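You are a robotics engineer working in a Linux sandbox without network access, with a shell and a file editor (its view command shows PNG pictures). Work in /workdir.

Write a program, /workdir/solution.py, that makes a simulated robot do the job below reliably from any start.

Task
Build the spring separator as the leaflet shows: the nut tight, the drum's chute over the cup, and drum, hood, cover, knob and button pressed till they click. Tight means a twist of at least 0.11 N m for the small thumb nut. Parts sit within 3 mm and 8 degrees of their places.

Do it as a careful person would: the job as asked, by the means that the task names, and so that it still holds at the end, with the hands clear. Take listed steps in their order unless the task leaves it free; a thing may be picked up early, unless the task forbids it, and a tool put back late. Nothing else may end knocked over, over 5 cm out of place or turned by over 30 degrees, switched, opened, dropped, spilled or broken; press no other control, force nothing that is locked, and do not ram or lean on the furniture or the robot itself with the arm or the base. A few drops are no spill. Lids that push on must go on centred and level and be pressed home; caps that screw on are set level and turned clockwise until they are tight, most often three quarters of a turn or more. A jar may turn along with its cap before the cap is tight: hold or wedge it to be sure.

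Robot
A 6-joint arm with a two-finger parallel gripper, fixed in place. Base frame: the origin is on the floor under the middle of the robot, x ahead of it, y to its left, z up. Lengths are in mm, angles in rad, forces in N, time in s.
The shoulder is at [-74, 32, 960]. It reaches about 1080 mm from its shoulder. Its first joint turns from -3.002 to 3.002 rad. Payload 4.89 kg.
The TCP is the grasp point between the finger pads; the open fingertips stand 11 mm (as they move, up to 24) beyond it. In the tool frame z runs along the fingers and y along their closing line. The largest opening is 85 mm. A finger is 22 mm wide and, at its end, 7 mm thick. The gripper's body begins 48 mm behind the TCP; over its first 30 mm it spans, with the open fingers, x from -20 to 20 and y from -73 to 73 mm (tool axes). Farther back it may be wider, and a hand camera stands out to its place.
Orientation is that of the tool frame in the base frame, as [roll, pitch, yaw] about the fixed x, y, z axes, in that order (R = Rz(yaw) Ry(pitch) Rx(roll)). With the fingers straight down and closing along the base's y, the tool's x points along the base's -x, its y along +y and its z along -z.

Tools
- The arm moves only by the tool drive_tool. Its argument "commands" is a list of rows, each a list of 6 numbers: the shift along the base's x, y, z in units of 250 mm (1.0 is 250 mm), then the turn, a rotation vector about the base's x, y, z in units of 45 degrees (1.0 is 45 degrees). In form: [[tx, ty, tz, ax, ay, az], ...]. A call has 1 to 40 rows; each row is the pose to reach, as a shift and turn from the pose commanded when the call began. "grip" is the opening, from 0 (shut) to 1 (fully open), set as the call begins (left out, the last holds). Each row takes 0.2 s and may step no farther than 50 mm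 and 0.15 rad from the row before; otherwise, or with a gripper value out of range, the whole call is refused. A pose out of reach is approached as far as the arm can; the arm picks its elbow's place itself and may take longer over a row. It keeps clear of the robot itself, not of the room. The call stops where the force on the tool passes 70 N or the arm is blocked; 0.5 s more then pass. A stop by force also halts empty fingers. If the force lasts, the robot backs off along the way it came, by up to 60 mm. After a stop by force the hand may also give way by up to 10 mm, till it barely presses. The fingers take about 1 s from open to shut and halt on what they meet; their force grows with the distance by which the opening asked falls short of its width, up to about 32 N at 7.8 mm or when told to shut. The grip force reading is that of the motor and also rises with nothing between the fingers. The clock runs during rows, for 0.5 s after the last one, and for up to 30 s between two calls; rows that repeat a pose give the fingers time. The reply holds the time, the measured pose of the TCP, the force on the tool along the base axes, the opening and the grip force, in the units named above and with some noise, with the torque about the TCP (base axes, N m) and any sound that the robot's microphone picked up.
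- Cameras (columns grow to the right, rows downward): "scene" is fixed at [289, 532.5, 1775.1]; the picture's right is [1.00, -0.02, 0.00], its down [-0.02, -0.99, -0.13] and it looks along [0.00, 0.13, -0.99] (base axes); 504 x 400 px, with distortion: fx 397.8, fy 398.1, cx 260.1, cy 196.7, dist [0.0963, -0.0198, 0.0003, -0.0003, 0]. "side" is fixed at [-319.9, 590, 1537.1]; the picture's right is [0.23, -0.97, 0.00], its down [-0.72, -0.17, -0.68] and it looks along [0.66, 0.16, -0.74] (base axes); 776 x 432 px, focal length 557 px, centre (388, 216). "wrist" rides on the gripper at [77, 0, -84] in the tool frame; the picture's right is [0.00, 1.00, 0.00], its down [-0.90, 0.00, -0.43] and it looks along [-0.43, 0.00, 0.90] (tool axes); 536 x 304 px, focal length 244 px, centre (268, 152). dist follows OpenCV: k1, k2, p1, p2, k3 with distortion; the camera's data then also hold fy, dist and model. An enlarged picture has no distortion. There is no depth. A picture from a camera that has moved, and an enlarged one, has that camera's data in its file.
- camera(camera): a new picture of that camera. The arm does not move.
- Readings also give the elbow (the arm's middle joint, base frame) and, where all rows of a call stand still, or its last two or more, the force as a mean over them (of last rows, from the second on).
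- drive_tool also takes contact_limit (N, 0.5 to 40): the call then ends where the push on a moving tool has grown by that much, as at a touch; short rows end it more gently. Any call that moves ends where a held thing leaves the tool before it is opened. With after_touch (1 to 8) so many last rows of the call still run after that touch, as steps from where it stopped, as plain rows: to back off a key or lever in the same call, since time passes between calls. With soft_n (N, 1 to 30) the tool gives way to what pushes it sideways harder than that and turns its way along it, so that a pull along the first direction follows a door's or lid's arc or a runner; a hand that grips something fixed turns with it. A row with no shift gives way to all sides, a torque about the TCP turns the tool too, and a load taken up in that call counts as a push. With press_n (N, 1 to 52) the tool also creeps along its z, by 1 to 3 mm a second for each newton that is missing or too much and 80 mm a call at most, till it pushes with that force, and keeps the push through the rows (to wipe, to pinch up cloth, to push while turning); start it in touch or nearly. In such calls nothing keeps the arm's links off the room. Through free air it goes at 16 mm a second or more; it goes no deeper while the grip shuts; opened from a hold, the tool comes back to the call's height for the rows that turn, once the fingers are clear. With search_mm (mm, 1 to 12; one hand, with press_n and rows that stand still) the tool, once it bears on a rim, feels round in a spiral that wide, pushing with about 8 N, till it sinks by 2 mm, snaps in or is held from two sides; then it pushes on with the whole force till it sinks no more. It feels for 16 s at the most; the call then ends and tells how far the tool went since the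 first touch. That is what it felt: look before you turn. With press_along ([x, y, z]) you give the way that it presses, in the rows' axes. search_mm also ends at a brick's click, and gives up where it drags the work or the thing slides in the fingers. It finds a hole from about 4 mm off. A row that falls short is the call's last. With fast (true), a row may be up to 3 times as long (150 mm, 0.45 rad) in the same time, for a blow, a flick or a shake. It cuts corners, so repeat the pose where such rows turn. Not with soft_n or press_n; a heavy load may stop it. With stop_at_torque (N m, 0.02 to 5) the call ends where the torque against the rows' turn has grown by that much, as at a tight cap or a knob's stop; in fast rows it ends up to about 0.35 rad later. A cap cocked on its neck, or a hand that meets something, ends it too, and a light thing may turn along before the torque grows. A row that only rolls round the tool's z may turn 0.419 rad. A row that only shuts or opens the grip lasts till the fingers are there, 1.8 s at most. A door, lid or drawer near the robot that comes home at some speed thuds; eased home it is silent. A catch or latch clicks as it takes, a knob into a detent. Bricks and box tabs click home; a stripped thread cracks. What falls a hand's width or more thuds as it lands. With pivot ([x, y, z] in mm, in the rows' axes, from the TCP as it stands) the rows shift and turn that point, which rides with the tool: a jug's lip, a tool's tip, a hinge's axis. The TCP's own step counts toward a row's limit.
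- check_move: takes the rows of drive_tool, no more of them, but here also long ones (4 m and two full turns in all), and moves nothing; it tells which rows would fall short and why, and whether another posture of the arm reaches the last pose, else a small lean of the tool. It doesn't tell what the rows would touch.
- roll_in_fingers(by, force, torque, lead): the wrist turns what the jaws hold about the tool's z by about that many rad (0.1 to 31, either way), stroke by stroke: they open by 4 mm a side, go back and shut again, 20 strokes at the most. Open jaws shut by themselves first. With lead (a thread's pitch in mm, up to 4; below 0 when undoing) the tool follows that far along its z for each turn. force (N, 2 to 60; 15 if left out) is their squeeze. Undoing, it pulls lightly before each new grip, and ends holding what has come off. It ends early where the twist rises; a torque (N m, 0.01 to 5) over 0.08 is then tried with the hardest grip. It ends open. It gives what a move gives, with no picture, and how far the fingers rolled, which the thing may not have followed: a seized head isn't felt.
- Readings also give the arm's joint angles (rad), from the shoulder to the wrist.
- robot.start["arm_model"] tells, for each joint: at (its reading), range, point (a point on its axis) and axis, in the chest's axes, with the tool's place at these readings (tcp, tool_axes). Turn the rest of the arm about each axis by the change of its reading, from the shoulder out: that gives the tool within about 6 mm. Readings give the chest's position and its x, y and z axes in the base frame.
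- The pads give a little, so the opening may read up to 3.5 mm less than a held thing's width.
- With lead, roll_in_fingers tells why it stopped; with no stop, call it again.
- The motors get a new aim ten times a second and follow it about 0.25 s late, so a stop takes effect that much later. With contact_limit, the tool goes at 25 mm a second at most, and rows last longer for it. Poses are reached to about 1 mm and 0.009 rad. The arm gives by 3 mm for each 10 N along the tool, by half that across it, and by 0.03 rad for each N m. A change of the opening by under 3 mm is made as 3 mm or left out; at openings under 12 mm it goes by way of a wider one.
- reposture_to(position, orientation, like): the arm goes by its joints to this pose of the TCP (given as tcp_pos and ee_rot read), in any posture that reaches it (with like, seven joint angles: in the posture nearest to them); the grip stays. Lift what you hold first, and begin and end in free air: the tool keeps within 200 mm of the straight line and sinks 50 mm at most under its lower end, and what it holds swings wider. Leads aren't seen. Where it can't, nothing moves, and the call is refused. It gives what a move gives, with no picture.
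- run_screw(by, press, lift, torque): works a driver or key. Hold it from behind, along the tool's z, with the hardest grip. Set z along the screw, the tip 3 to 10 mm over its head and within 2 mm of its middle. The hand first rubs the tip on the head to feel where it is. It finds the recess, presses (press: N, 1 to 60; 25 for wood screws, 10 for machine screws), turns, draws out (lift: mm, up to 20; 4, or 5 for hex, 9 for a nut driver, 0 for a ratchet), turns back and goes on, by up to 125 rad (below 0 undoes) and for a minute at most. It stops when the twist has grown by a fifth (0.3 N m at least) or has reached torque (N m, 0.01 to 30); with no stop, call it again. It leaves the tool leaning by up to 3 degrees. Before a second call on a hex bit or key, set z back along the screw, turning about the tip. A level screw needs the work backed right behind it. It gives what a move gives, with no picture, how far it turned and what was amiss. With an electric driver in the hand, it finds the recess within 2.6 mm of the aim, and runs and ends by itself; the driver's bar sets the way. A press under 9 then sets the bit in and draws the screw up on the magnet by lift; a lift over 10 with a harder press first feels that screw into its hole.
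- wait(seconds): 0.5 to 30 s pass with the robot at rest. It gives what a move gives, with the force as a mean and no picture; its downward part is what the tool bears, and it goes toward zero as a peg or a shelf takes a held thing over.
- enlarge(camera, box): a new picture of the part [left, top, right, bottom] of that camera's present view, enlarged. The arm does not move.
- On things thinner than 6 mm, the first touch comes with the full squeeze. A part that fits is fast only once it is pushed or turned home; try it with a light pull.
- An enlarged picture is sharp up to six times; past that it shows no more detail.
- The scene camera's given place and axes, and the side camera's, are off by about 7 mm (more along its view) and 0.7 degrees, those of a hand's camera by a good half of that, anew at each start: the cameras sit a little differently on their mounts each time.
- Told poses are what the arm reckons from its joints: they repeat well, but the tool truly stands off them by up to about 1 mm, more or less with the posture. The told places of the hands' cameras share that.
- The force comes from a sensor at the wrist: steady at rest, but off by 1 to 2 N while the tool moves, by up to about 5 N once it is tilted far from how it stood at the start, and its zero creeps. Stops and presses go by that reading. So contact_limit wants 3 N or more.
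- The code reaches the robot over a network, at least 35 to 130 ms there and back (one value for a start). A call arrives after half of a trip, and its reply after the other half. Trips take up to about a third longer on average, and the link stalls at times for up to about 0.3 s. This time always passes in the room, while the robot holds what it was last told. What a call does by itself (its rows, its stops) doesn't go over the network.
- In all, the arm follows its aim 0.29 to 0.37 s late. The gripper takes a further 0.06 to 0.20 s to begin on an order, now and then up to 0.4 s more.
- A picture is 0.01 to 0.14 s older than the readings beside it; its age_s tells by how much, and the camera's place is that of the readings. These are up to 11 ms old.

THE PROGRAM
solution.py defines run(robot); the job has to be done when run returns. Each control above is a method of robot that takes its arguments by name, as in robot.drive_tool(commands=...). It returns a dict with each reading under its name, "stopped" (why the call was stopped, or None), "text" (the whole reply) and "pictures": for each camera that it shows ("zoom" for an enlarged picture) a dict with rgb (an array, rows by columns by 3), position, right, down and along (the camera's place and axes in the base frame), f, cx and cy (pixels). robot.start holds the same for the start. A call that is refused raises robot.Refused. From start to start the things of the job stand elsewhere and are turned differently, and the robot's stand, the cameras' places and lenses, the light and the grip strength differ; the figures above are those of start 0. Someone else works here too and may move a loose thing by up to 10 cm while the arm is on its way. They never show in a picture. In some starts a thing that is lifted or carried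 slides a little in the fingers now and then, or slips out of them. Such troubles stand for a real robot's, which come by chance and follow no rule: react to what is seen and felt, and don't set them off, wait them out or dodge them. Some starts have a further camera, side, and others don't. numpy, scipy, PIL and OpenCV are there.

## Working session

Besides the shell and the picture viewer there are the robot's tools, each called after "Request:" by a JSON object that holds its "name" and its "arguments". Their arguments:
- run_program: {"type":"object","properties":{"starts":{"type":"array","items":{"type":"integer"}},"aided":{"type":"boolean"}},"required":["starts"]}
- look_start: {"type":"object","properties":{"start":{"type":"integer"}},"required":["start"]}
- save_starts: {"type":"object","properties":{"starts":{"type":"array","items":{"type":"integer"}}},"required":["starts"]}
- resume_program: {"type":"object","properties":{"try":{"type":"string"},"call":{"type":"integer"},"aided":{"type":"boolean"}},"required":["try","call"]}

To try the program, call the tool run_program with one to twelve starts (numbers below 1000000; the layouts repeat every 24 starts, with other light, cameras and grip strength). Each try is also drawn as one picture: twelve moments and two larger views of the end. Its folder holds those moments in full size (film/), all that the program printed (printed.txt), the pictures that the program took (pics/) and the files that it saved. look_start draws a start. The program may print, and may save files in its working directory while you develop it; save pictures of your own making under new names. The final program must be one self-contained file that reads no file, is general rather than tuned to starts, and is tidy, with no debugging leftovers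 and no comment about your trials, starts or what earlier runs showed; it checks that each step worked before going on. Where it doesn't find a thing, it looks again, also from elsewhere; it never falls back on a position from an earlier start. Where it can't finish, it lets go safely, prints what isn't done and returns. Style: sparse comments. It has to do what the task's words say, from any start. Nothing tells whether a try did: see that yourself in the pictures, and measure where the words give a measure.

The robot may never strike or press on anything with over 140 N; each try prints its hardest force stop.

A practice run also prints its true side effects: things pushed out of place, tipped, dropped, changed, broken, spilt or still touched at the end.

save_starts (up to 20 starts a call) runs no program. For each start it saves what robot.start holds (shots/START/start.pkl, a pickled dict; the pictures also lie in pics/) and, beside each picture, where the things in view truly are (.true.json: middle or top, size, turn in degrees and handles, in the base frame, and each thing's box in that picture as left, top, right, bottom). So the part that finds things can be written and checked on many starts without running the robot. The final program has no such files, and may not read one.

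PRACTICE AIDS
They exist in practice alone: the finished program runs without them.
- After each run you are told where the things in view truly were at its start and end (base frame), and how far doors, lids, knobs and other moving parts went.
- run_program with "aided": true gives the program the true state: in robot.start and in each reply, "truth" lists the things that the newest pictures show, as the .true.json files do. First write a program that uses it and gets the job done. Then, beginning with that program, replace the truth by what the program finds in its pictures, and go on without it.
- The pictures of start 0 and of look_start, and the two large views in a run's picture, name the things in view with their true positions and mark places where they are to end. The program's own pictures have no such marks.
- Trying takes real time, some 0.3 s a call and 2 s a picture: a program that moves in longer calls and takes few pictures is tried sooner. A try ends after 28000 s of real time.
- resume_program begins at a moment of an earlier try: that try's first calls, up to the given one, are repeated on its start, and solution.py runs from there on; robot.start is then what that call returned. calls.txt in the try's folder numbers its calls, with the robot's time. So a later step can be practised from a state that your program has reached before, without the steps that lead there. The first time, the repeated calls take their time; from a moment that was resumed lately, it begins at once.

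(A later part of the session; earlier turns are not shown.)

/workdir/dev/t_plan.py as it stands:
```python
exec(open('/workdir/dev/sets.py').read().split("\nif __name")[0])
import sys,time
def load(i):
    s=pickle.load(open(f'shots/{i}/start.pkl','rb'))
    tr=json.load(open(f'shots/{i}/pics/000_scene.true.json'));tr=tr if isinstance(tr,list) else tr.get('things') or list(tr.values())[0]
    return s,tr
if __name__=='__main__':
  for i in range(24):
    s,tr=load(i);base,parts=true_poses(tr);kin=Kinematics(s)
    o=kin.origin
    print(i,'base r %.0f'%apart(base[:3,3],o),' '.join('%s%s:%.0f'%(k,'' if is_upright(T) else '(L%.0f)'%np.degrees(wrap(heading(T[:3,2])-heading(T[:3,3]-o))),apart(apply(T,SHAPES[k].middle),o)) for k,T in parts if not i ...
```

```bash
cd /workdir && cat src/f_steps.py src/g_plan.py
```

```text
# ---------------------------------------------------------------- the steps and how to hold their parts

class Step:
    """One part's step; lengths in mm, heights from the deck.

    seat: its height when home; entry: where it first meets its mate; rest: how far short of
    home it stops before it is pressed or screwed; tips, width: where and how wide it is held;
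    pusher: the opening with which the fingertips press on its top; turns: its equal headings.
    """

    def __init__(self, name, at, seat, entry, tips, width, mate=None, rest=0., pusher=None, turns=0, hover=(0, 0)):
        self.name, self.at, self.seat, self.entry, self.rest = name, at, seat, entry, rest
        self.tips, self.width, self.mate, self.pusher, self.turns = tips, width, mate, pusher, turns
        self.hover = np.r_[hover, entry - seat + 30]
        self.kind = kind_of(name)
        self.shape = SHAPES[self.kind]
        self.home = pose((*at, DECK + seat))

    def is_home(self, T, above):
        """Whether a pose in the base's frame is the part's home, or at most so far above it."""
        twist = wrap(heading(T[:3, 0]), 2 * PI / self.turns) if self.turns else 0
        return (apart(T[:3, 3], self.home[:3, 3]) < 2.8 and -3 < T[2, 3] - self.home[2, 3] < above
                and max(abs(twist), angle(T[:3, 2], Z)) < np.radians(7))


STEPS = [
    Step('disc', SPINDLE, 0, 36, 2, 51),
    Step('rotor', SPINDLE, 10.1, 36, 1.8, 43, turns=4),
    Step('nut', SPINDLE, 24.1, 36, 3.5, 22.6, rest=6),
    Step('rear battery', WELLS[1], 0, 13.5, 24, 26, hover=(40, 0)),
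    Step('front battery', WELLS[0], 0, 13.5, 24, 26, hover=(40, 0)),
    Step('button', RUN_PIN, 0, 9.5, 3, 17, rest=2, pusher=0),
    Step('knob', SPEED_PIN, 0, 9.5, 4, 22, rest=2, pusher=0, hover=(10, -25)),
    Step('cover', HOLDER, 0, 50, 26, 42, rest=2, pusher=14, turns=2),
    Step('cup', CUP_RING, 0, 5, 15, 44),
    Step('drum', SPINDLE, 0, 38, 46, 59.2, mate='disc', rest=2, pusher=49.5, turns=1),
    Step('ring', SPINDLE, 64.2, 72.5, 9.5, 59.1, mate='drum'),
    Step('hood', SPINDLE, 74.3, 82.5, 9.5, 59.1, mate='ring', rest=2, pusher=36),
    Step('hopper', SPINDLE, 82.4, 94.5, 23, 50, mate='hood'),
]


class Grasp:
    """The tool's pose in the part's frame, and the width that it grips."""

    def __init__(self, T, width, lean, cost=0., axial=False):
        self.T, self.width, self.lean, self.axial = T, width, lean, axial
        self.cost = cost

    @property
    def opening(self):
        return min(self.width + 15, 85)

    @property
    def release(self):
        return min(self.width + 7, 85)


def upright_grasps(step):
    grasps = []
    for tilt in np.radians([0, -8, 8, -16, 16, -24, 24, -32, 32, -44, -56]):
        if step.kind == 'cover':
            ways = [(0, 74), (PI, 74), (PI / 2, 42), (-PI / 2, 42)]
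        elif step.kind == 'drum':
            ways = [(k * PI + a, step.width) for k in (0, 1) for a in (0, -.25, .25, -.5, .5)]
        elif step.kind == 'rotor':
            ways = [(k * PI / 2, step.width) for k in range(4)]
        else:
            ways = [(0, step.width)]
        for yaw, width in ways:
            R = tool_axes(yaw, tilt)
            point = Z * (step.tips + 4.75 + 3 * abs(np.sin(tilt)))
            inner = np.array([-5 * np.sin(tilt), 0, reach_out(width) - 4.75])
            grasps.append(Grasp(pose(point - R @ inner, R), width, tilt, 14 * tilt ** 2 + 2 * abs(tilt)))
    return grasps


def upward(T):
    """The way up in a lying part's frame, square to its axis."""
    return unit(T[2, :3] * [1, 1, 0])


def side_grasps(step, T, leans, low=False):
    """Grasps on a lying part, the hand leaning towards the part's top by the given angles."""
    up, height = upward(T), step.shape.height
    width = step.width if step.kind != 'cover' else 74. if abs(up[0]) > .7 else 42.
    if step.kind in ('drum', 'cover'):
        places = [({'drum': 25., 'cover': 30.}[step.kind], 10.)]
    else:
        places = [(height * .5, 5.), (height * (.35 if low else .65), 4.), (height * (.3 if low else .7), 1.)]
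    grasps = []
    for lean in leans:
        z = -(up * np.cos(lean) + Z * np.sin(lean))
        for y in (np.cross(up, Z), np.cross(Z, up)):
            R = np.stack([np.cross(y, z), y, z], 1)
            grasps += [Grasp(pose(Z * along - z * (reach_out(width) - deep), R), width, lean, 2 * rank, axial=True)
                       for rank, (along, deep) in enumerate(places)]
    return grasps


def end_grasps(step, T, leans):
    """Grasps on both ends of a lying part, the hand leaning sideways by the given angles."""
    if step.kind not in ('battery', 'cover', 'cup', 'drum'):
        return []
    up, width = upward(T), step.shape.height
    top = Z * width / 2 + up * (step.shape.bodies[-1 if step.kind == 'drum' else 0] @ up).max()
    ways = [(-(up * np.cos(lean) + np.cross(up, Z) * np.sin(lean)), y, lean) for lean in leans for y in (Z, -Z)]
    return [Grasp(pose(top - z * (reach_out(width) - 15), np.stack([np.cross(y, z), y, z], 1)), width, lean, 2, True)
            for z, y, lean in ways]


class Hold:
    """A part in the fingers: its pose in the tool's frame, and where it was taken from."""

    def __init__(self, step, grasp, T, origin):
        self.step, self.grasp, self.T, self.origin = step, grasp, T, origin


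def fit_held(view, held, span):
    """Fits a held part that may have slid by span mm; returns how well it is seen, and its pose."""
    shape, frame, expected = held.step.shape, view.tool[:3, :3], view.tool @ held.T
    spin = .04 if held.step.turns and is_upright(expected) else .01
    if span:
        pivot = apply(view.tool, Z * (reach_out(held.grasp.width) - 6))
        tries = [pose(pivot, turn(frame[:, 1] * pitch)) @ pose(-pivot) @ expected
                 for pitch in (0, -.1, .1, -.2, .2, -.35, .35)]
        tries = [slide_search(view, shape, T, [frame[:, 0], frame[:, 2]], span)[0] for T in tries]
        spread, reaches = [3, .4, 3, .005, .06, spin], (12, 8, 5, 3, 2, 2)
    else:
        tries, spread, reaches = [expected], [.6, .4, .3, .005, .01, spin], (6, 4, 3, 2, 2)
    fits = [refine([view], shape, T, spread, frame, reaches=reaches) for T in tries]
    return max(((support(view, shape, T, within=2), T) for T in fits), key=lambda found: found[0])


# ---------------------------------------------------------------- planning

class Planner:
    """Chooses grasps, places and ways that are within reach and clear of other things."""

    def __init__(self, kin, room):
        self.kin, self.room = kin, room
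        self.moved = set()
        self.failed = []

    def outward(self, point):
        return heading(point - self.kin.origin)

    def within_reach(self, T):
        inward = -level(self.outward(T[:3, 3]))
        for _ in range(60):
            if self.kin.joints(T)[1] > 8:
                break
            T = shifted(T, inward * 6)
        return T

    def gaps(self, tools, hand, skip):
        return self.room.gaps(np.array([np.vstack([placed_balls(T, hand), self.kin.balls(T)]) for T in tools]), skip)

    def costs(self, tools, width, skip=None):
        """What speaks against each tool pose; infinite where it is out of reach or blocked."""
        tools = np.array(tools)
        q, spare = self.kin.joints(tools)
        for way in (Z, -tools[:, :3, 2]):
            back = tools.copy()
            back[:, :3, 3] += 60 * way
            spare = np.minimum(spare, self.kin.joints(back)[1])
        cost = np.full(len(tools), np.inf)
        good = np.flatnonzero(spare > 4)
        if len(good):
            least, beside, foreign = self.gaps(tools[good], hand_balls(width), skip)
            cost[good] = (np.where(least < .8, np.inf, 0) + 6 * np.exp(-beside / 5) + np.exp(-beside / 20)
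                          + 3 * np.exp(-np.maximum(foreign, -4) / 5) + np.maximum(-foreign - 4, 0) / 2
                          + 4 * np.exp(-spare[good] / 12)
                          + .08 * q[good, 5] ** 2 + 2 * np.exp((abs(q[good, 5]) - 3) / .08))
        for T in self.failed:
            alike = np.einsum('nij,ij->n', tools[:, :3, :3], T[:3, :3]) > 2.9
            cost += 4 * (alike & (np.linalg.norm(tools[:, :3, 3] - T[:3, 3], axis=1) < 15))
        return cost

    def best_pick(self, step, T, grasp):
        starts = spun(T, ALL_WAYS) if is_on_end(T) and not step.turns else [T]
        cost = self.costs([S @ grasp.T for S in starts], grasp.opening, step.name)
        return cost.min(), starts[cost.argmin()]

    def cheapest(self, step, T, grasps, goals):
        """The cheapest (cost, grasp, part's pose now, its goal) among the choices."""
        best = (np.inf, None, None, None)
        for grasp in grasps:
            if goals and grasp.cost < best[0]:
                pick, start = self.best_pick(step, T, grasp)
                if pick + grasp.cost < best[0]:
                    put = self.costs([G @ grasp.T for G, _ in goals], grasp.release, step.name)
                    put = put + [extra for _, extra in goals]
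                    if pick + put.min() + grasp.cost < best[0]:
                        best = (pick + put.min() + grasp.cost, grasp, start, goals[put.argmin()][0])
        return best

    def free_spots(self, step, count=7):
        """Clear places on the table, well within reach, each with its cost."""
        room = self.room
        xy = Chart(room.base[:3, 3], 400, 20).xy.reshape(-1, 2)
        under, beside, foreign = room.gaps(np.c_[xy, np.tile([room.table + 5, 0], (len(xy), 1))][:, None], step.name)
        clear = np.minimum(beside, foreign) * (under > 0) - step.shape.span / 2
        far = np.linalg.norm(xy - self.kin.origin[:2], axis=1)
        cost = 4 * np.exp(-clear / 15) + (np.maximum(abs(far - 680) - 90, 0) / 60) ** 2
        cost = np.where(clear > 8, cost + np.linalg.norm(xy - room.base[:2, 3], axis=1) / 300, np.inf)
        spots = []
        while len(spots) < count and np.isfinite(cost.min()):
            i = cost.argmin()
            spots.append((xy[i], cost[i]))
            cost[np.linalg.norm(xy - xy[i], axis=1) < 55] = np.inf
        return spots

    def places(self, step, R):
        """Poses with their costs for the part on the free spots, in the stance R."""
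        return [(resting(step.shape, turn(Z * a) @ R, xy, self.room.table), cost)
                for xy, cost in self.free_spots(step) for a in ALL_WAYS[::2]]

    def next_move(self, step, T, due=True):
        """Whether the part goes home next, or else to a better place or stance; and that move."""
        if not is_upright(T):
            return False, self.tipping(step, T) if is_on_end(T) else self.raising(step, T)
        grasps = upright_grasps(step)
        ways = np.arange(step.turns) * 2 * PI / step.turns if step.turns else ALL_WAYS
        homes = [(home, 0.) for home in spun(self.room.base @ step.home, ways) if due]
        direct = self.cheapest(step, T, grasps[:1] if step.kind == 'nut' else grasps, homes)
        here = min(self.best_pick(step, T, grasp)[0] for grasp in grasps if grasp.lean == 0)
        if direct[1] and (abs(direct[1].lean) < .3 or here < 4 or step.name in self.moved):
            return True, direct
        aside = self.cheapest(step, T, grasps, self.places(step, np.eye(3)))
        return (False, aside) if aside[1] else (due, direct)

    def in_the_way(self, step):
        """The nearest neighbour of the part that can be moved aside, or None."""
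        loose = self.room.loose

        def gap(other):
            points = [apply(loose[s.name], s.shape.points)[:, :2] for s in (step, other)]
            return np.linalg.norm(points[0][:, None] - points[1], axis=2).min()
        others = [other for other in STEPS if other.name in loose.keys() - self.moved - {step.name} and gap(other) < 90]
        return next((other for other in sorted(others, key=gap)
                     if self.next_move(other, loose[other.name], False)[1][1]), None)

    def raising(self, step, T):
        """The move that stands a lying part up, or that first turns it so that it can be."""
        leans = side_grasps(step, T, np.radians([45, 52, 38, 58, 32]))
        for grasp in leans:
            grasp.cost += 8 * (grasp.lean - PI / 4) ** 2
        raised = self.cheapest(step, T, leans, self.places(step, np.eye(3)))
        if raised[0] < 9 or (raised[1] and step.name in self.moved):
            return raised
        lying = self.places(step, T[:3, :3])
        then = np.min([self.costs([G @ grasp.T for G, _ in lying] or [T], grasp.opening, step.name)
                       for grasp in leans[:6]], 0)
        tilts = np.radians([0, 12, -12, 24, -24, 36, -36, 48, -48, 60, -60])
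        grasps = side_grasps(step, T, tilts) + end_grasps(step, T, tilts)
        for grasp in grasps:
            grasp.cost += 3 * grasp.lean ** 2
        aside = self.cheapest(step, T, grasps, [(G, a + b) for (G, a), b in zip(lying, then) if np.isfinite(b)])
        return aside if aside[1] else raised

    def tipping(self, step, T):
        """The move that lays a part on its side that stands on its head."""
        sides = [R for R, _ in stances(step.kind, True) if not is_on_end(R)] or [ON_SIDE]
        sides += [R @ turn(Z * PI) for R in sides if step.turns == 2]
        return min((self.cheapest(step, T, side_grasps(step, pose(R=R), np.radians([-45, -55, -35]), low=True),
                                  self.places(step, R)) for R in sides), key=lambda move: move[0])

    def press_pose(self, step, goal, R):
        """The pose, with axes near R, in which the fingertips bear on the part's top."""
        tools = []
        for S in [R, *(tool_axes(yaw, tilt) for yaw in ALL_WAYS[::3] for tilt in (0, .2, .4))]:
            tip = [-np.clip(S[2, 0] * 60, -6.15, 6.15), 0, reach_out(step.pusher) - 4.75]
            tools.append(pose(goal[:3, 3] + Z * (step.shape.height + 4.75) - S @ tip, S))
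        turned = np.array([np.linalg.norm(spin_between(tools[0], T)) for T in tools])
        return tools[np.argmin(self.costs(tools, step.pusher, step.name) + 5 * (turned > .01) + turned)]

    def base_shift(self, step):
        """The shift of the base, over free table, that lets the hand stand upright over the step's home."""
        room = self.room
        point = (room.base @ step.home @ upright_grasps(step)[0].T)[:3, 3] + Z * 60
        out = self.outward(point)
        tool = pose(point, tool_axes(out + PI))
        if self.kin.joints(tool)[1] > 5:
            return None
        short = apart(self.within_reach(tool)[:3, 3], point) + 6
        others = [apply(T, shape_of(name).points) for name, T in room.loose.items()]
        others = np.vstack([*others, room.chart.points(room.table)[room.clutter == 0]])

        def room_left(shift):
            local = [apply(inverse(shifted(room.base, shift * t)), others) for t in (.25, .5, .75, 1)]
            return min((abs(np.array(local)[..., :2]) - [110, 60]).max(-1).min(), 15)
        shift = max((-level(out + a) * short / np.cos(a) for a in (0, .2, -.2, .4, -.4, .6, -.6, .8, -.8)), key=room_left)
        if room_left(shift) < 2:
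            raise Trouble('there is no room to slide the base within reach')
        return shift
```

```bash
cd /workdir && sed -n 1,330p src/h_job.py
```

```text
# ---------------------------------------------------------------- moving about and looking

class Worker:
    """Moves the hand about the table and keeps the room's picture up to date."""

    def __init__(self, robot):
        self.arm, self.room = Arm(robot), Room()
        self.plan = Planner(self.arm.kin, self.room)
        self.held = None
        self.aligned = False
        self.last_seen, self.misses = {}, []

    def expect(self, stopped):
        """Raises where a move did not go as planned."""
        arm, held = self.arm, self.held
        if held and (arm.width < held.grasp.width - 6 or 'left the tool' in (stopped or '')):
            arm.pause(1)
            if arm.width < 3:
                self.held = None
                self.last_seen[held.step.name] = (arm.tool @ held.T)[:3, 3]
            raise Trouble('the %s slipped in the fingers' % held.step.name)
        if stopped:
            raise Trouble(stopped)

    def rise(self, by, way=Z):
        goal = self.plan.within_reach(shifted(self.arm.aim, way * by / way[2]))
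        if self.arm.go(goal, step=20, settle=0) and not self.held:
            self.arm.go(goal, step=20, settle=0)

    def travel(self, goal, rise_first=False, **options):
        """Goes to a pose in free air, no higher than it must."""
        arm, held, plan = self.arm, self.held, self.plan
        hand, best = hand_balls(max(arm.width, 30)), None
        if held:
            points = apply(held.T, held.step.shape.points[::4])
            hand = np.vstack([hand, np.c_[points, np.zeros(len(points))]])
        for lift in (0, 25, 50, 80, 120, 170):
            height = (goal[2, 3] if rise_first else min(arm.aim[2, 3], goal[2, 3])) + lift
            first, last = [plan.within_reach(shifted(T, Z * (height - T[2, 3]))) if height > T[2, 3] + 1 else T
                           for T in (arm.aim, goal)]
            across = arm.swing(first, last)
            dense = [first] + [T for a, b in zip([first, *across], across) for T in arm.line(b, 20, a)]
            least, _, foreign = plan.gaps(dense, hand, held and held.step.name)
            gap = min(least.min(), foreign.min())
            if best is None or gap > best[0] + 2:
                best = gap, first, across, last
            if gap > 16:
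                break
        _, first, across, last = best
        poses = (arm.line(first) if first is not arm.aim else []) + across
        poses += arm.line(goal, start=last) if last is not goal else []
        self.expect(arm.follow(poses + [goal], **options))

    def stand_off(self, point, ahead, R=None):
        """Goes where the hand's camera has the point in clear view."""
        R = tool_axes(self.plan.outward(point) + PI) if R is None else R
        self.travel(self.plan.within_reach(pose(point - R @ [15, 0, ahead], R)), **{} if self.held else {'grip': 1.})

    def look(self, points=None, margin=1.25):
        view = self.arm.look(points, margin=margin)
        if self.held:
            view.hand += self.held.step.shape.at(view.tool @ self.held.T)
        return view

    def tiles(self, camera, middle, steps, half):
        """Overlapping enlarged pictures of the table."""
        lens = self.arm.lens[camera]
        axes = self.arm.tool @ self.arm.mount if camera == 'wrist' else lens.T
        ways = unit(axes[:3, :2].T * [1, 1, 0]) * np.array(half)[:, None]
        return [self.arm.look([middle + np.add((i, j), corner) @ ways for corner in square(1, 1, 0)[:, :2]], camera, 1.)
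                for i in steps for j in steps]

    def park(self):
        """Takes the arm out of the scene camera's view of the work."""
        arm, room = self.arm, self.room
        eye, out = arm.lens['scene'].eye, self.plan.outward(room.base[:3, 3])

        def worth(T):
            balls = np.vstack([arm.kin.balls(T), placed_balls(T, hand_balls(85))])
            zoom = (eye[2] - room.table) / np.maximum(eye[2] - balls[:, 2], 50)
            seen = eye[:2] + (balls[:, :2] - eye[:2]) * zoom[:, None]
            clear = (np.linalg.norm(seen - room.base[:2, 3], axis=1) - balls[:, 3] * zoom).min()
            return min(clear, 430) - apart(T[:3, 3], arm.aim[:3, 3]) / 50
        ways = np.clip(out + np.array([-.87, -.65, .65, .87]), -1.85, 1.85)
        spots = [pose(np.r_[(arm.kin.origin + level(a) * 470)[:2], room.table + 300], tool_axes(a + PI)) for a in ways]
        try:
            self.travel(max(spots, key=worth))
        except Trouble as trouble:
            if 'fell short' not in str(trouble):
                raise

    # ------------------------------------------------------------ the base

    def scene_base(self):
        """The base's pose as the scene camera shows it, or None."""
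        arm, room = self.arm, self.room
        T = spot_base(arm.look(camera='scene'), [room.table] if room.table else range(620, 900, 40))
        if T is not None:
            view = arm.look(apply(T, BASE.points), 'scene', 1.5)
            T = spot_base(view, T[2, 3] + np.array([-20, 0, 20]), lift=15)
        return T if T is not None and support(view, BASE, T, room.on_base(T)) > .55 else None

    def calibrate(self):
        """Finds the base, the table's height and the hand camera's true mount, rolling the hand over the base."""
        arm, room = self.arm, self.room
        for swing in (0, .45, -.9, .45):
            if swing:
                about = pose(arm.kin.origin, turn(Z * swing)) @ pose(-arm.kin.origin)
                if room.base is None:
                    arm.follow(arm.swing(arm.aim, about @ arm.aim))
                else:
                    self.park()
            base = self.scene_base()
            if base is None:
                continue
            room.base, room.table, views = base, base[2, 3], []
            yaw = self.plan.outward(base[:3, 3]) + PI
            over = self.plan.within_reach(pose(base[:3, 3] + Z * 175, tool_axes(yaw)))[:3, 3]
            for roll in (0, 1.9, -1.9):
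                self.travel(pose(over, tool_axes(yaw + roll)), grip=1.)
                views.append(arm.look(apply(base, BASE.points), margin=1.3))
            tips = arm.look(apply(arm.tool, block((-11, 11), (-52, 52), (-10, 12))), margin=1.15)
            mount, base, quality = fit_mount(views, tips, base)
            if quality > .75:
                arm.mount, room.base, room.table = mount, base, base[2, 3]
                return
        raise Trouble('the base was not found')

    def check_base(self, near=None):
        """Fits the base from where the hand is; returns a view (close on near), or None if it is not there."""
        room = self.room
        view = self.look(apply(room.base, BASE.points), margin=1.1)

        def fit(T):
            T = refine([view], BASE, T, [3, 3, 1, 0, 0, .03], blockers=room.on_base(T), reaches=(6, 4, 3, 2))
            return support(view, BASE, T, room.on_base(T)), T
        quality, T = fit(room.base)
        if quality < .82:
            others = [fit(slide_search(view, BASE, S, [X, Y], 24, room.on_base(S))[0])
                      for S in spun(room.base, np.radians([0, -3, 3, -6, 6, -9, 9]))]
            quality, T = max([(quality + .03, T), *others], key=lambda found: found[0])
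            if quality < (.63 if strayed(T, room.base) < 2.5 else .8):
                return None
        room.base = T
        if near is None:
            return view
        close = self.look(apply(T, near))
        room.base = refine([view, close], BASE, T, [1, 1, 1, 0, 0, .005], blockers=room.on_base(T), reaches=(4, 3, 2))
        return close

    def find_base(self):
        """Looks for the base from higher up, then with the scene camera."""
        room, R = self.room, self.arm.aim[:3, :3]
        for attempt in range(3):
            if attempt:
                self.park()
                self.move_base(self.scene_base())
            self.stand_off(room.base[:3, 3] + Z * DECK - R[:, 0] * 30, 220, R)
            self.move_base(spot_base(self.look(), [room.table]))
            if self.check_base():
                return
        raise Trouble('the base was not found')

    def move_base(self, T):
        if T is not None:
            self.room.base = shifted(T, Z * (self.room.table - T[2, 3]))

    # ------------------------------------------------------------ the parts

    def believable(self, kind, fits):
        """The sightings but for those that close looks have twice shown to be wrong."""
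        return [(fit, T) for fit, T in fits if sum(
            kind == other and apart(apply(T, SHAPES[kind].middle), point) < 15 for other, point in self.misses) < 2]

    def survey(self, fallen=False):
        """Finds the loose parts and the free room on the table with the scene camera."""
        arm, room = self.arm, self.room
        self.park()
        seen = self.scene_base()
        if seen is not None and not self.aligned and strayed(seen, room.base) < 40:
            arm.lens['scene'].T = room.base @ inverse(seen) @ arm.lens['scene'].T
            self.aligned = True
        elif seen is not None and strayed(seen, room.base) > 8:
            self.move_base(seen)
        views, chart = self.tiles('scene', room.base[:3, 3], (-1.5, 0, 1.5), (180, 160)), Chart(room.base[:3, 3], 450, 2.5)
        room.loose = {name: T for name, T in room.loose.items() if is_seen_at(views, kind_of(name), T)}
        names, unseen = [step.name for step in STEPS if step.name not in {**room.built, **room.loose}], arm.bulk()
        found = {kind: self.believable(kind, sightings(views, kind, chart, room.table, room.bodies() + unseen, fallen))
                 for kind in {kind_of(name) for name in names}}
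        for name, T in share_out({name: found[kind_of(name)] for name in names}, room.base[:3, 3]).items():
            room.loose[name] = resting(shape_of(name), T[:3, :3], apply(T, shape_of(name).middle), room.table)
        room.chart = chart
        room.clutter, room.leaflet = map_table(views, chart, room.table, room.bodies(), unseen)

    def look_around(self, step, point):
        """Looks for the part around a point, on the table and on the base's deck."""
        room, point = self.room, np.r_[point[:2], self.room.table]
        self.stand_off(point, 230)
        views, chart = self.tiles('wrist', point, (-.7, .7), (135, 90)), Chart(point, 230, 2.5)
        fits, bodies = [], room.bodies()
        for on_deck in (False, True):
            seen = sightings(views, step.kind, chart, room.table + DECK * on_deck, bodies[on_deck:], fallen=True)
            fits += [(fit - apart(T[:3, 3], point) / 600, T) for fit, T in self.believable(step.kind, seen)
                     if room.is_over_base(apply(T, step.shape.middle)) == on_deck]
        fit, T = max(fits, key=lambda found: found[0], default=(0, None))
        if fit > .35:
            room.loose[step.name] = T
        return fit > .35

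    def look_at_home(self, step):
        """Looks for the part in or over its home."""
        room, shape = self.room, step.shape
        top = (room.base @ step.home)[:3, 3] + Z * (step.entry - step.seat + shape.height)
        self.stand_off(top, 70, tool_axes(self.plan.outward(top) + PI + (0, 1.2, -1.2)[len(self.misses) % 3]))
        rises = np.arange(0, step.entry - step.seat + 2, 3)
        view = self.check_base([apply(shifted(step.home, Z * z), shape.points) for z in rises])
        if view is None:
            self.find_base()
            raise Trouble('the base has been moved')
        home = room.base @ step.home
        hidden = room.hiding(view, step.name, home)
        ways = np.radians({'rotor': np.arange(0, 90, 10), 'drum': np.arange(-30, 31, 10)}.get(step.kind, [0]))
        fits = [refine([view], shape, shifted(T, Z * z), [.4, .4, 2, 0, 0, .1 * bool(step.turns)], blockers=hidden)
                for T in spun(home, ways) for z in rises]
        fit, T = best_fit(view, step.kind, fits, hidden)
        if fit > .5 and step.is_home(inverse(room.base) @ T, step.rest + 2.5):
            room.built[step.name] = inverse(room.base) @ T
        elif fit > .5:
            room.loose[step.name] = T
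        return fit > .5

    def search(self, step):
        """Looks for a part that is not where it was: nearby, with the scene camera, then all round the base."""
        room, near = self.room, self.last_seen.get(step.name)
        if near is not None:
            if apart(near, (room.base @ step.home)[:3, 3]) < 70 and self.look_at_home(step):
                return
            if self.look_around(step, near):
                return
        self.survey(fallen=True)
        if step.name in room.loose or self.look_at_home(step):
            return
        out = self.plan.outward(room.base[:3, 3])
        for ahead, aside in ((-110, 0), (-110, 250), (50, 250), (50, 0), (50, -250), (-110, -250)):
            if self.look_around(step, room.base[:3, 3] + level(out) * ahead + level(out + PI / 2) * aside):
                return
        raise Trouble('the %s was not found' % step.name)

    def inspect(self, step, T, first, fallen=False):
        """A close look at a loose part; returns its pose."""
        room, shape, span = self.room, step.shape, 16 if first else 3
        points, middle = apply(T, shape.points), apply(T, shape.middle)
        view = self.look([points + way * span for way in (X, -X, Y, -Y)], margin=1.)
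        hidden = room.hiding(view, step.name, T)
        fits = [settle(view, step.kind, T, hidden, 4)]
        if first:
            floor = points[:, 2].min() if room.is_over_base(middle) else room.table
            fits.append(identify(view, step.kind, middle, floor, hidden, fallen, span)[1])
        fit, T = best_fit(view, step.kind, fits, hidden)
        if fit < .15 or support(view, shape, T, hidden) < max(.55, 1 - fit):
            self.lose(step, middle)
        room.loose[step.name] = T
        return T

    def lose(self, step, point):
        self.room.loose.pop(step.name, None)
        self.room.built.pop(step.name, None)
        self.last_seen[step.name] = point
        self.misses.append((step.kind, point))
        raise Trouble('the %s is not where it should be' % step.name)


# ---------------------------------------------------------------- the job

class Builder(Worker):
    def __init__(self, robot):
        super().__init__(robot)
        self.troubles = self.presses = 0
        self.tight = False
        self.trying = []
        self.slid = np.zeros(3)

    def approach(self, step, due):
        """Takes a close look at the part from where its next move begins; returns that move."""
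        T = self.room.loose[step.name]
        _, (_, grasp, start, _) = self.plan.next_move(step, T, due)
        self.trying = [start @ grasp.T] if grasp else []
        top = np.r_[apply(T, step.shape.middle)[:2], apply(T, step.shape.points)[:, 2].max()]
        self.stand_off(top, 75 + step.shape.span * .3, self.trying[0][:3, :3] if grasp else None)
        T = self.inspect(step, T, True, fallen=self.troubles > 0 or step.kind == 'cover' or not is_upright(T))
        return self.plan.next_move(step, T, due)

    def close_on(self, goal, width):
        """Goes down around something of this width and grips it."""
        arm, above, opening = self.arm, self.arm.aim, self.arm.width
        self.trying = [goal]
        if arm.go(goal, step=8, contact_limit=7) and arm.tool[2, 3] > goal[2, 3] + 2:
            arm.go(above)
            raise Trouble('the fingers met something')
        arm.grip(0)
        if not -4.5 < arm.width - width < 2.5:
            arm.grip(opening)
            arm.go(above)
            raise Trouble('the fingers missed')

    def pick(self, step, grasp, T):
        arm, goal = self.arm, T @ grasp.T
        way = -goal[:3, 2] if grasp.axial else Z
        height = apply(T, step.shape.points)[:, 2].max() - apply(goal, Z * reach_out(grasp.width))[2]
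        above = shifted(goal, way * (height + 14) / way[2])
        self.travel(self.plan.within_reach(shifted(above, Z * 15)), grip=grasp.opening / 85)
        self.expect(arm.go(above, settle=2))
        T = self.inspect(step, T, False)
        self.close_on(T @ grasp.T, grasp.width)
        self.held = Hold(step, grasp, inverse(arm.tool) @ T, self.room.loose.pop(step.name))
        self.held.T[1, 3] = inverse(grasp.T)[1, 3]
        self.expect(arm.go(shifted(arm.aim, Z * 20), step=20, settle=0))

    def check_hold(self):
        """Measures how the part sits in the fingers; whether it could."""
        held = self.held
        view = self.arm.look(apply(self.arm.tool @ held.T, held.step.shape.points), margin=1.4)
        quality, T = fit_held(view, held, 0)
        if quality < .85:
            slid = fit_held(view, held, 11)
            quality, T = slid if slid[0] > max(quality + .12, .65) else (quality, T)
        if quality > .6:
            held.T = inverse(view.tool) @ T
```

```bash
cd /workdir && sed -n 330,600p src/h_job.py; cat dev/hook.py
```

```text
            held.T = inverse(view.tool) @ T
        return quality > .6

    def let_go(self):
        arm, held = self.arm, self.held
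        top = apply(arm.tool @ held.T, held.step.shape.points)[:, 2].max()
        depth = top - apply(arm.tool, Z * reach_out(held.grasp.width))[2]
        self.held = None
        arm.grip(held.grasp.opening if held.grasp.axial else held.grasp.release)
        self.rise(depth + 19, -arm.aim[:3, 2] if held.grasp.axial else Z)

    def set_down(self, goal):
        """Puts the held part on the table."""
        arm, held = self.arm, self.held
        self.travel(self.plan.within_reach(shifted(goal @ inverse(held.T), Z * 45)))
        if self.check_hold():
            self.expect(arm.go(shifted(goal @ inverse(held.T), Z * 36), settle=0))
            arm.go(shifted(goal @ inverse(held.T), Z * 6), step=6, contact_limit=8)
        arm.go(shifted(goal @ inverse(held.T), -Z * 6), step=2, contact_limit=3.5)
        self.expect(None)
        self.room.loose[held.step.name] = goal
        self.plan.moved.add(held.step.name)
        self.let_go()

    def put_back(self):
        """Sets the held part down where it was taken from, or else on a free spot."""
        held = self.held
        goals = [(held.origin, 20. * self.room.is_over_base(held.origin[:3, 3]) - 3),
                 *self.plan.places(held.step, held.origin[:3, :3])]
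        cost = self.plan.costs([G @ inverse(held.T) for G, _ in goals], held.grasp.release, held.step.name)
        self.set_down(goals[np.argmin(cost + [extra for _, extra in goals])][0])

    def line_up(self, step, local):
        """Carries the part over its home (local: in the base's frame); returns its goal."""
        room, reach = self.room, 30 if step.mate else 22
        near = [circle(reach, DECK + z, *step.at) for z in (step.seat, step.entry)]
        tallest = max(body[:, 2].max() for body in BASE.bodies + room.on_base(pose()))
        lift = max(tallest + 12 - local[2, 3] - step.hover[2], 0)
        for _ in range(6):
            lift, base = lift * (lift > 10), room.base
            tool = base @ pose(step.hover + Z * lift) @ local @ inverse(self.held.T)
            self.travel(self.plan.within_reach(shifted(tool, -tool[:3, 0] * 12)), rise_first=True)
            if not lift and not self.check_hold():
                raise Trouble('the %s is not held as it should be' % step.name)
            view = self.check_base(None if lift else near)
            if view is None:
                self.find_base()
            elif lift:
                lift = 0
            elif strayed(base, room.base) < 6:
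                break
        else:
            raise Trouble('the base does not stay put')
        goal = room.base @ local
        if step.mate:
            mate, shape = room.base @ room.built[step.mate], shape_of(step.mate)
            others = [s for s in room.on_base(room.base, step.mate) if s[:, 2].max() > mate[2, 3] + shape.height]
            seen = refine([view], shape, mate, [.7, .7, .3, 0, 0, 0], blockers=others, reaches=(5, 3, 2))
            if support(view, shape, seen, others) > .5:
                goal[:3, 3] = seen[:3, 3] + Z * (goal[2, 3] - mate[2, 3])
        return goal

    def offset(self, goal):
        """How far the held part is beside its goal, and above it."""
        point = (self.arm.tool @ self.held.T)[:3, 3]
        return apart(point, goal[:3, 3]), point[2] - goal[2, 3]

    def lower(self, step, goal):
        """Lowers the part into its home, feeling for it where it catches; whether it got there."""
        arm, room, now = self.arm, self.room, self.arm.tool @ self.held.T
        if not step.turns:
            goal = pose(goal[:3, 3], turn_between(now[:3, 2], goal[:3, 2]) @ now[:3, :3])
        tool, local, depth = goal @ inverse(self.held.T), inverse(room.base) @ goal, step.entry - step.seat
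        if arm.kin.joints(shifted(tool, Z * (depth + 14)))[1] < 1:
            raise Trouble('the home of the %s is out of reach with this grasp' % step.name)
        for settling, above in enumerate((14, 8, 4)):
            self.expect(arm.go(shifted(tool, Z * (depth + above)), settle=settling))
        arm.sounds, last = '', np.inf
        for _ in range(4):
            arm.go(shifted(tool, -Z * 2), step=3, contact_limit=5)
            self.expect(None)
            if not self.check_base():
                return False
            beside, above = self.offset(room.base @ local)
            if above < step.rest + 2.3 or above > last - 1.5 or beside > 3:
                break
            last = above
            arm.press(8, rows=2, search_mm=2.5)
            arm.press(2, rows=2)
            tool = pose(np.r_[arm.tool[:2, 3], tool[2, 3]], tool[:3, :3])
        return beside < 3 and -2.5 < above < step.rest + 2.3

    def fit(self, step, goal):
        """Puts the held part into its home."""
        arm, room = self.arm, self.room
        local, self.trying = inverse(room.base) @ goal, [goal @ self.held.grasp.T]
        for _ in range(3):
            goal = self.line_up(step, local)
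            if self.lower(step, goal):
                break
            self.rise(step.entry - step.seat + 10 - self.offset(goal)[1])
        else:
            raise Trouble('the %s does not go in' % step.name)
        room.built[step.name] = local
        if step.pusher is not None:
            arm.press(16, rows=6)
            arm.press(2, rows=2)
        if step.kind == 'nut':
            self.tighten()
        self.let_go()

    def tighten(self):
        for _ in range(5):
            self.arm.roll(by=31., force=15., torque=.16, lead=1.)
            self.tight = 'rose to the torque' in self.arm.reading['text']
            if self.tight:
                break

    def tighten_in_place(self, step):
        grasp = upright_grasps(step)[0]
        T = self.plan.best_pick(step, self.room.base @ self.room.built[step.name], grasp)[1]
        self.travel(shifted(T @ grasp.T, Z * 30), grip=grasp.opening / 85)
        self.close_on(T @ grasp.T, grasp.width)
        self.tighten()
        self.rise(30)

    def clicked(self):
        return 'snap' in self.arm.sounds or 'click' in self.arm.sounds

    def press_home(self, step):
        """Presses on the part's top with the fingertips until it clicks."""
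        arm = self.arm
        tool = self.plan.press_pose(step, self.room.base @ self.room.built[step.name], arm.aim[:3, :3])
        if np.linalg.norm(spin_between(arm.aim, tool)) > .02:
            self.travel(shifted(tool, Z * 25))
        arm.grip(step.pusher)
        self.expect(arm.go(shifted(tool, Z * (step.rest + 5)), step=10, settle=2))
        if arm.go(shifted(tool, -Z * 3), step=3, contact_limit=5):
            for force in (25, 35, 48):
                if not self.clicked():
                    arm.press(force, rows=6)
            arm.press(2, rows=2)
            self.presses += 1
        self.rise(25)

    def finish(self, step):
        """Makes the placed part fast if it is not yet, and looks at it; whether all is well."""
        room = self.room
        if step.kind == 'nut' and not self.tight:
            self.tighten_in_place(step)
        if step.pusher is not None and not self.clicked():
            self.press_home(step)
        view = self.check_base(apply(room.built[step.name], step.shape.points))
        if view is None:
            self.find_base()
            self.lose(step, (room.base @ step.home)[:3, 3])
        T = room.base @ room.built[step.name]
        hidden = room.hiding(view, step.name, T)
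        T = refine([view], step.shape, T, [1, 1, 1, .01, .01, .03 * bool(step.turns)], blockers=hidden)
        room.built[step.name] = local = inverse(room.base) @ T
        if support(view, step.shape, T, hidden) < .5 or not step.is_home(local, step.rest + 2.8):
            self.lose(step, T[:3, 3])
        if step.kind == 'nut':
            return self.tight and step.is_home(local, 2.8)
        return step.pusher is None or self.clicked() or (self.presses > 1 and step.is_home(local, 1.5))

    def slide_base(self, shift):
        """Slides the base over the table by its empty battery holder."""
        arm, room, width = self.arm, self.room, 33.7
        ways = [pose((*HOLDER, DECK + 2.5 + reach_out(width)), tool_axes(yaw, tilt))
                for tilt in (0, .2, -.2) for yaw in (PI / 2, -PI / 2)]
        local = ways[np.argmin(self.plan.costs([room.base @ T for T in ways], 50) + [0, 0, 2, 2, 2, 2])]
        self.travel(self.plan.within_reach(shifted(room.base @ local, Z * 60)), grip=50 / 85)
        base = room.base
        if not self.check_base():
            self.find_base()
        if strayed(base, room.base) > 6:
            raise Trouble('the base has been moved')
        self.expect(arm.go(shifted(room.base @ local, Z * 20), settle=2))
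        self.close_on(room.base @ local, width)
        start = arm.tool[:3, 3]
        arm.go(shifted(arm.aim, shift), step=4, settle=2, contact_limit=25)
        moved = (arm.tool[:3, 3] - start) * [1, 1, 0]
        room.base, self.slid = shifted(room.base, moved), self.slid + moved
        arm.grip(50)
        self.rise(60)
        if not self.check_base():
            self.find_base()

    def carry(self, step, due=True):
        """Takes the part home or to a better place, or else moves a neighbour out of its way."""
        to_home, (_, grasp, start, goal) = self.approach(step, due)
        if grasp:
            self.pick(step, grasp, start)
            if to_home:
                self.fit(step, goal)
            else:
                self.set_down(goal)
        elif due and (neighbour := self.plan.in_the_way(step)):
            self.carry(neighbour, due=False)
        else:
            raise Trouble('there is no way to take the %s' % step.name)

    def advance(self, step):
        """Does the next thing that the step needs; whether the step is done."""
        room, slid = self.room, np.linalg.norm(self.slid)
        if self.held:
            self.put_back()
        elif step.kind == 'nut' and not self.tight and (shift := self.plan.base_shift(step)) is not None:
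            self.slide_base(shift)
        elif step.name == 'rear battery' and slid > 36:
            self.slide_base(self.slid * (30 / slid - 1))
        elif step.name in room.built:
            return self.finish(step)
        elif step.name not in room.loose:
            self.search(step)
        else:
            self.carry(step)
        return False

    def complete(self, step):
        self.troubles, self.presses, self.arm.sounds, self.plan.failed = 0, 0, '', []
        for _ in range(45):
            try:
                if self.advance(step):
                    return
            except Trouble:
                self.troubles += 1
                self.plan.failed += self.trying
                self.trying = []
                self.back_off()
                if self.troubles > 13:
                    raise
        raise Trouble('the %s could not be made fast' % step.name)

    def back_off(self):
        room_above = self.room.table + 240 - self.arm.aim[2, 3]
        if room_above > 5:
            self.rise(min(room_above, 70))

    def retire(self):
        """Leaves the hand empty and clear of the work."""
        for _ in range(3):
            try:
                if self.held:
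                    self.put_back()
            except Trouble:
                self.back_off()
        if self.held:
            self.arm.go(shifted(self.arm.aim, -Z * 250), step=8, contact_limit=4)
            self.let_go()
        if self.room.table:
            self.rise(50)


def run(robot):
    builder, left = Builder(robot), list(STEPS)
    try:
        builder.calibrate()
        builder.survey()
        while left:
            builder.complete(left[0])
            left.pop(0)
    except Trouble as trouble:
        print('Stopped: %s. Not done: %s.' % (trouble, ', '.join(step.name for step in left)))
    builder.retire()


# ---- development hooks
import pickle, time, traceback
np.set_printoptions(precision=2, suppress=True, linewidth=200)
LOG=[]; NCALL=[0]
import builtins,sys
_lf=[]
def note(*a,**k):
    if not _lf: _lf.append(open('log.txt','w'))
    builtins.print(*a,file=_lf[0],flush=True)
def tell(*a): note(*a);builtins.print(*a)
print=tell
STD=('time','tcp_pos','ee_rot','contact_force','moment','gripper_width','grip_force','joint angles','elbow','chest position','chest axes',"joints allow a turn about the tool's z of",'mean force')
class Spy:
    def __init__(s,robot): s._r=robot;s.start=robot.start;s.Refused=robot.Refused;s.truth=robot.start.get('truth')
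    def __getattr__(s,k):
        f=getattr(s._r,k)
        def g(**kw):
            NCALL[0]+=1
            r=f(**kw)
            if r.get('truth'): s.truth=r['truth']
            if 'tcp_pos' in r:
                ex=[l[:230] for l in r['text'].split('\n') if l.split(':')[0] not in STD and not l.startswith('stops so far')]
                o={a:(round(b,2) if isinstance(b,float) else b) for a,b in kw.items() if a!='commands'}
                note('  #%d %s t=%.0f'%(NCALL[0],k[:5],r['time']),len(kw.get('commands',[])),o,r['tcp_pos'],'F',r['contact_force'],'M',r['moment'],'w',r['gripper_width'],r['grip_force'],*ex)
            return r
        return g
_look=Arm.look
def look(self,*a,**k):
    v=_look(self,*a,**k);v.n=NCALL[0]
    v.rec=dict(n=v.n,rgb=v.rgb,f=v.f,c=v.centre,T=v.T.copy(),told=v.told,tool=getattr(v,'tool',None),w=getattr(v,'width',None),fits=[],truth=self.robot.truth,who=[f.name for f in traceback.extract_stack() if f.name not in ('look','g','tiles','<listcomp>')][-4:])
    LOG.append(v.rec);return v
Arm.look=look
def shname(sh): return next((k for k,s in SHAPES.items() if s is sh),'?')
def desc(T): return '%s yaw %.1f tilt %.1f'%(T[:3,3],np.degrees(heading(T[:3,0])),np.degrees(angle(T[:3,2],Z)))
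_support=support
def support(view,shape,T,blockers=(),within=1.6):
    s=_support(view,shape,T,blockers,within)
    if hasattr(view,'rec'):
        view.rec['fits'].append((shname(shape),T,list(blockers),s));view.rec['T']=view.T.copy()
        note('  @%d %s %s support %.2f'%(view.n,view.rec['who'][-1],shname(shape),s),desc(T))
    return s
_best_fit=best_fit
def best_fit(view,kind,poses,hidden):
    r=_best_fit(view,kind,poses,hidden)
    if hasattr(view,'rec') and view.rec['who'][-1]!='survey':
        note('  @%d %s %s fit %.2f'%(view.n,view.rec['who'][-1],kind,r[0]),desc(r[1]))
        view.rec['fits'].append((kind,r[1],list(hidden),r[0]))
    return r
def traced(cls,name,fmt):
    f=getattr(cls,name)
    def g(self,*a,**k):
        t=time.process_time();r=f(self,*a,**k);note(name,fmt(self,a,r),'cpu %.1f'%(time.process_time()-t));return r
    setattr(cls,name,g)
def lean(T): return round(float(np.degrees(angle(T[:3,2],-Z))))
traced(Planner,'next_move',lambda s,a,r:(a[0].name,r[0],round(float(r[1][0]),1))+(() if r[1][1] is None else (r[1][1].width,'lean',lean(r[1][2]@r[1][1].T),lean(r[1][3]@r[1][1].T),'q6',s.kin.joints(np.array([r[1][2]@r[1][1].T,r[1][3]@r[1][1].T]))[0][:,5],r[1][3][:2,3])))
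_ch=Builder.check_hold
def check_hold(self,*a,**k):
    h=self.held.T;r=_ch(self,*a,**k);g=self.held.T
    note('hold',self.held.step.name,r,'shift',g[:3,3]-h[:3,3],'turn',np.degrees(Rotation.from_matrix(g[:3,:3]@h[:3,:3].T).as_rotvec()));return r
Builder.check_hold=check_hold
traced(Builder,'lower',lambda s,a,r:(a[0].name,bool(r),np.round(s.offset(a[1]),2)))
traced(Builder,'finish',lambda s,a,r:(a[0].name,bool(r),s.room.built[a[0].name][:3,3]-a[0].home[:3,3],s.arm.sounds))
traced(Worker,'survey',lambda s,a,r:''.join('\n   %s %s'%(k,desc(T)) for k,T in s.room.loose.items()))
traced(Worker,'calibrate',lambda s,a,r:(s.arm.mount[:3,3],desc(s.room.base)))
for _n in ('look_around','look_at_home','find_base'): traced(Worker,_n,lambda s,a,r:r)
for _n in ('slide_base','put_back'): traced(Builder,_n,lambda s,a,r:a)
_adv=Builder.advance
def advance(self,step):
    try: return _adv(self,step)
    except Trouble as e: tell('TROUBLE',NCALL[0],step.name,str(e)[:100]);raise
Builder.advance=advance
_run=run
def run(robot):
    t0=time.time()
    try: _run(Spy(robot))
    except Exception: tell(traceback.format_exc()[-700:])
    tell('real %.0f s, %d calls'%(time.time()-t0,NCALL[0]))
    pickle.dump(LOG,open('LOG.pkl','wb'))
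```

```bash
cd /workdir && cat dev/mkset.py dev/t_find.py dev/t_crop.py dev/show.py; grep -n "TROUBLE\|survey\|look_around True\|look_around False\|^   nut" runs/018_start133/log.txt; grep -n -A3 "TROUBLE" runs/018_start247/log.txt | cut -c1-200; ls runs/018_start133
```

```text
exec(open('/workdir/dev/t_plan.py').read().split("\nif __name")[0])
import os
S=pickle.load(open('/workdir/dev/surveys.pkl','rb')) if os.path.exists('/workdir/dev/surveys.pkl') else {}
old=pickle.load(open('/workdir/dev/sets.pkl','rb'))
def add(k,recs,truth):
    base,parts=true_poses(truth);V=[mkview(d) for d in recs]
    B=locate_base(V[4],base,30);C=base@inverse(B)
    S[k]=dict(base=base,parts=parts,recs=[dict(rgb=d['rgb'],f=d['f'],c=d['c'],T=C@v.T) for d,v in zip(recs,V)])
for k,s in old.items():
    if k not in S: add(k,s['scene'][1:],s['scene'][0]['truth'])
for run in sorted(glob.glob('/workdir/runs/0*_*/LOG.pkl')):
    k=run.split('/')[-2]
    if k<'016' or k in S: continue
    L=[d for d in pickle.load(open(run,'rb')) if d['who'][-1]=='survey'][:9]
    if len(L)==9 and L[0]['n']<40: add(k,L,load(int(k.split('start')[1])%24)[1])
pickle.dump(S,open('/workdir/dev/surveys.pkl','wb'));print(len(S))
exec(open('/workdir/dev/lib.py').read())
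import time
from multiprocessing import Pool
S=pickle.load(open('/workdir/dev/surveys.pkl','rb'))
FALLEN='F' in sys.argv;KINDS=[a for a in sys.argv if a in PAINTS] or list(PAINTS)[1:]
def one(k):
    cv2.setNumThreads(1)
    s=S[k];base,parts=s['base'],s['parts'];V=[mkview(d) for d in s['recs']]
    ch=Chart(base[:3,3],450,2.5);out={}
    for kind in KINDS:
        sh=SHAPES[kind];hid=BASE.at(base)+([b for n,T in parts if n!=kind for b in SHAPES[n].at(T)] if FALLEN else [])
        F=sightings(V,kind,ch,739.5,hid,FALLEN)
        F=[(f-max(apart(apply(T,sh.middle),base[:3,3])-250,0)/400,T) for f,T in F];F.sort(key=lambda f:-f[0])
        used=set();tr=[]
        for T in [T for n,T in parts if n==kind]:
            m=[(i,f) for i,f in enumerate(F) if apart(apply(f[1],sh.middle),apply(T,sh.middle))<20];used|={i for i,f in m}
            tr.append((m[0][1][0],np.degrees(angle(m[0][1][1][:3,2],T[:3,2]))) if m else (0,0))
        fa=[f for i,f in enumerate(F) if i not in used];w=(0,'')
        if fa:
            p=apply(fa[0][1],sh.middle);n,T=min(parts,key=lambda x:apart(apply(x[1],SHAPES[x[0]].middle),p))
            w=(fa[0][0],n[:3] if apart(apply(T,SHAPES[n].middle),p)<40 else '@%d'%apart(p,base[:3,3]))
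        out[kind]=(min(tr)[0],max(t[1] for t in tr),*w)
    return out
if __name__=='__main__':
  keys=[k for k in S if k>=next((a for a in sys.argv if a[0]=='0'),'0')]
  with Pool(2) as p: R=dict(zip(keys,p.map(one,keys)))
  for kind in KINDS:
    v=[(r[kind],k.split('start')[1]) for k,r in R.items()]
    print(kind,'low',' '.join('%.2f:%s'%(x[0],k) for x,k in sorted(v)[:4]),'| margin',' '.join('%.2f/%.2f%s:%s'%(x[0],x[2],x[3],k) for x,k in sorted(v,key=lambda a:a[0][0]-a[0][2])[:4]),'| stance',[(k,int(x[1])) for x,k in v if x[1]>12])
exec(open('/workdir/dev/lib.py').read())
S=pickle.load(open('/workdir/dev/surveys.pkl','rb'))
rows=[]
for kind in sys.argv[1:]:
  ims=[]
  for k,s in S.items():
    V=[mkview(d) for d in s['recs']];T=next(T for n,T in s['parts'] if n==kind);m=apply(T,SHAPES[kind].middle)
    v=min(V,key=lambda v:abs(v.project(m)/v.size-.5).max());u=v.project(m);r=SHAPES[kind].span*.6*v.scale(m)
    M=np.float32([[r/36,0,u[0]-r],[0,r/36,u[1]-r]])
    f=lambda a:cv2.warpAffine(a,M,(72,72),flags=cv2.WARP_INVERSE_MAP|cv2.INTER_LINEAR)
    im=np.vstack([f(v.rgb[:,:,::-1].copy()),f(np.uint8(painted(v,kind))[...,None].repeat(3,2)*255)]);cv2.putText(im,k.split('start')[1],(0,82),0,.4,(0,0,255),1);ims.append(im)
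  while len(ims)%20: ims.append(ims[0]*0)
  rows+=[np.hstack(ims[i:i+20]) for i in range(0,len(ims),20)]
cv2.imwrite('/workdir/pics/v.png',np.vstack(rows))
exec(open('/workdir/dev/lib.py').read())
import functools
@functools.cache
def load(run): return {d['n']:d for d in pickle.load(open(f'/workdir/runs/{run}/LOG.pkl','rb'))}
def show(items,cols=3,s=1,plain=False):
    ims=[]
    for run,n in items:
        d=load(run)[n];v=mkview(d)
        best={f[0]:f for f in sorted(d['fits'],key=lambda f:f[3])}
        ims.append(draw(v,[] if plain else [(BASE if k=='base' else SHAPES[k],f[1],f[2]) for k,f in best.items() if k!='?'],s,f"{run[-7:]} {n} {d['who'][-1]} "+' '.join('%.2f'%f[3] for f in best.values())))
    cv2.imwrite('/workdir/pics/v.png',mont(ims,cols))
if __name__=='__main__':
    a=sys.argv[1:];s=2 if 'x' in a else 1;items=[]
    for w in a:
        if '_' in w: run=w
        elif w.isdigit(): items.append((run,int(w)))
    show(items,3 if s==1 else 2,s,'p' in a)
13:survey 
16:   nut [493.75 741.65 738.38] yaw 0.0 tilt 0.0
87:TROUBLE 66 nut the nut is not where it should be
107:look_around True cpu 3.7
113:TROUBLE 74 nut the nut is not where it should be
140:look_around True cpu 5.0
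146:TROUBLE 82 nut the nut is not where it should be
172:look_around True cpu 6.1
178:TROUBLE 90 nut the nut is not where it should be
195:look_around True cpu 3.5
208:TROUBLE 103 nut the nut is not where it should be
226:look_around False cpu 3.9
229:survey 
240:   nut [ 20.2  579.08 738.38] yaw 0.0 tilt 0.0 cpu 13.1
66:TROUBLE 50 rotor the rotor is not where it should be
67-  #51 drive t=100 4 {} [257.9, 668.0, 860.5] F [0.1, -0.1, -0.5] M [0.03, 0.03, -0.01] w 58.0 0.1
68-  #52 drive t=101 4 {'grip': 1.0} [262.2, 685.7, 969.2] F [0.7, -1.0, -1.5] M [0.13, 0.11, 0.0] w 84.7 0.1
69-  @56 look_around rotor fit 0.92 [198.19 708.   738.92] yaw 86.1 tilt 0.0
--
554:TROUBLE 415 hopper the hopper is not where it should be
555-  #416 drive t=733 2 {} [319.0, 889.8, 978.5] F [-0.6, 0.1, -1.4] M [0.05, -0.07, -0.04] w 56.8 0.1
556-  #417 drive t=736 11 {'grip': 1.0} [316.1, 834.3, 982.1] F [0.4, -0.2, -1.3] M [0.0, 0.1, 0.03] w 84.7 0.1
557-  @418 check_base base support 0.99 [314.23 828.2  738.41] yaw -90.5 tilt 0.0
LOG.pkl
calls.txt
film
film.png
log.txt
pics
printed.txt
solution.py
```

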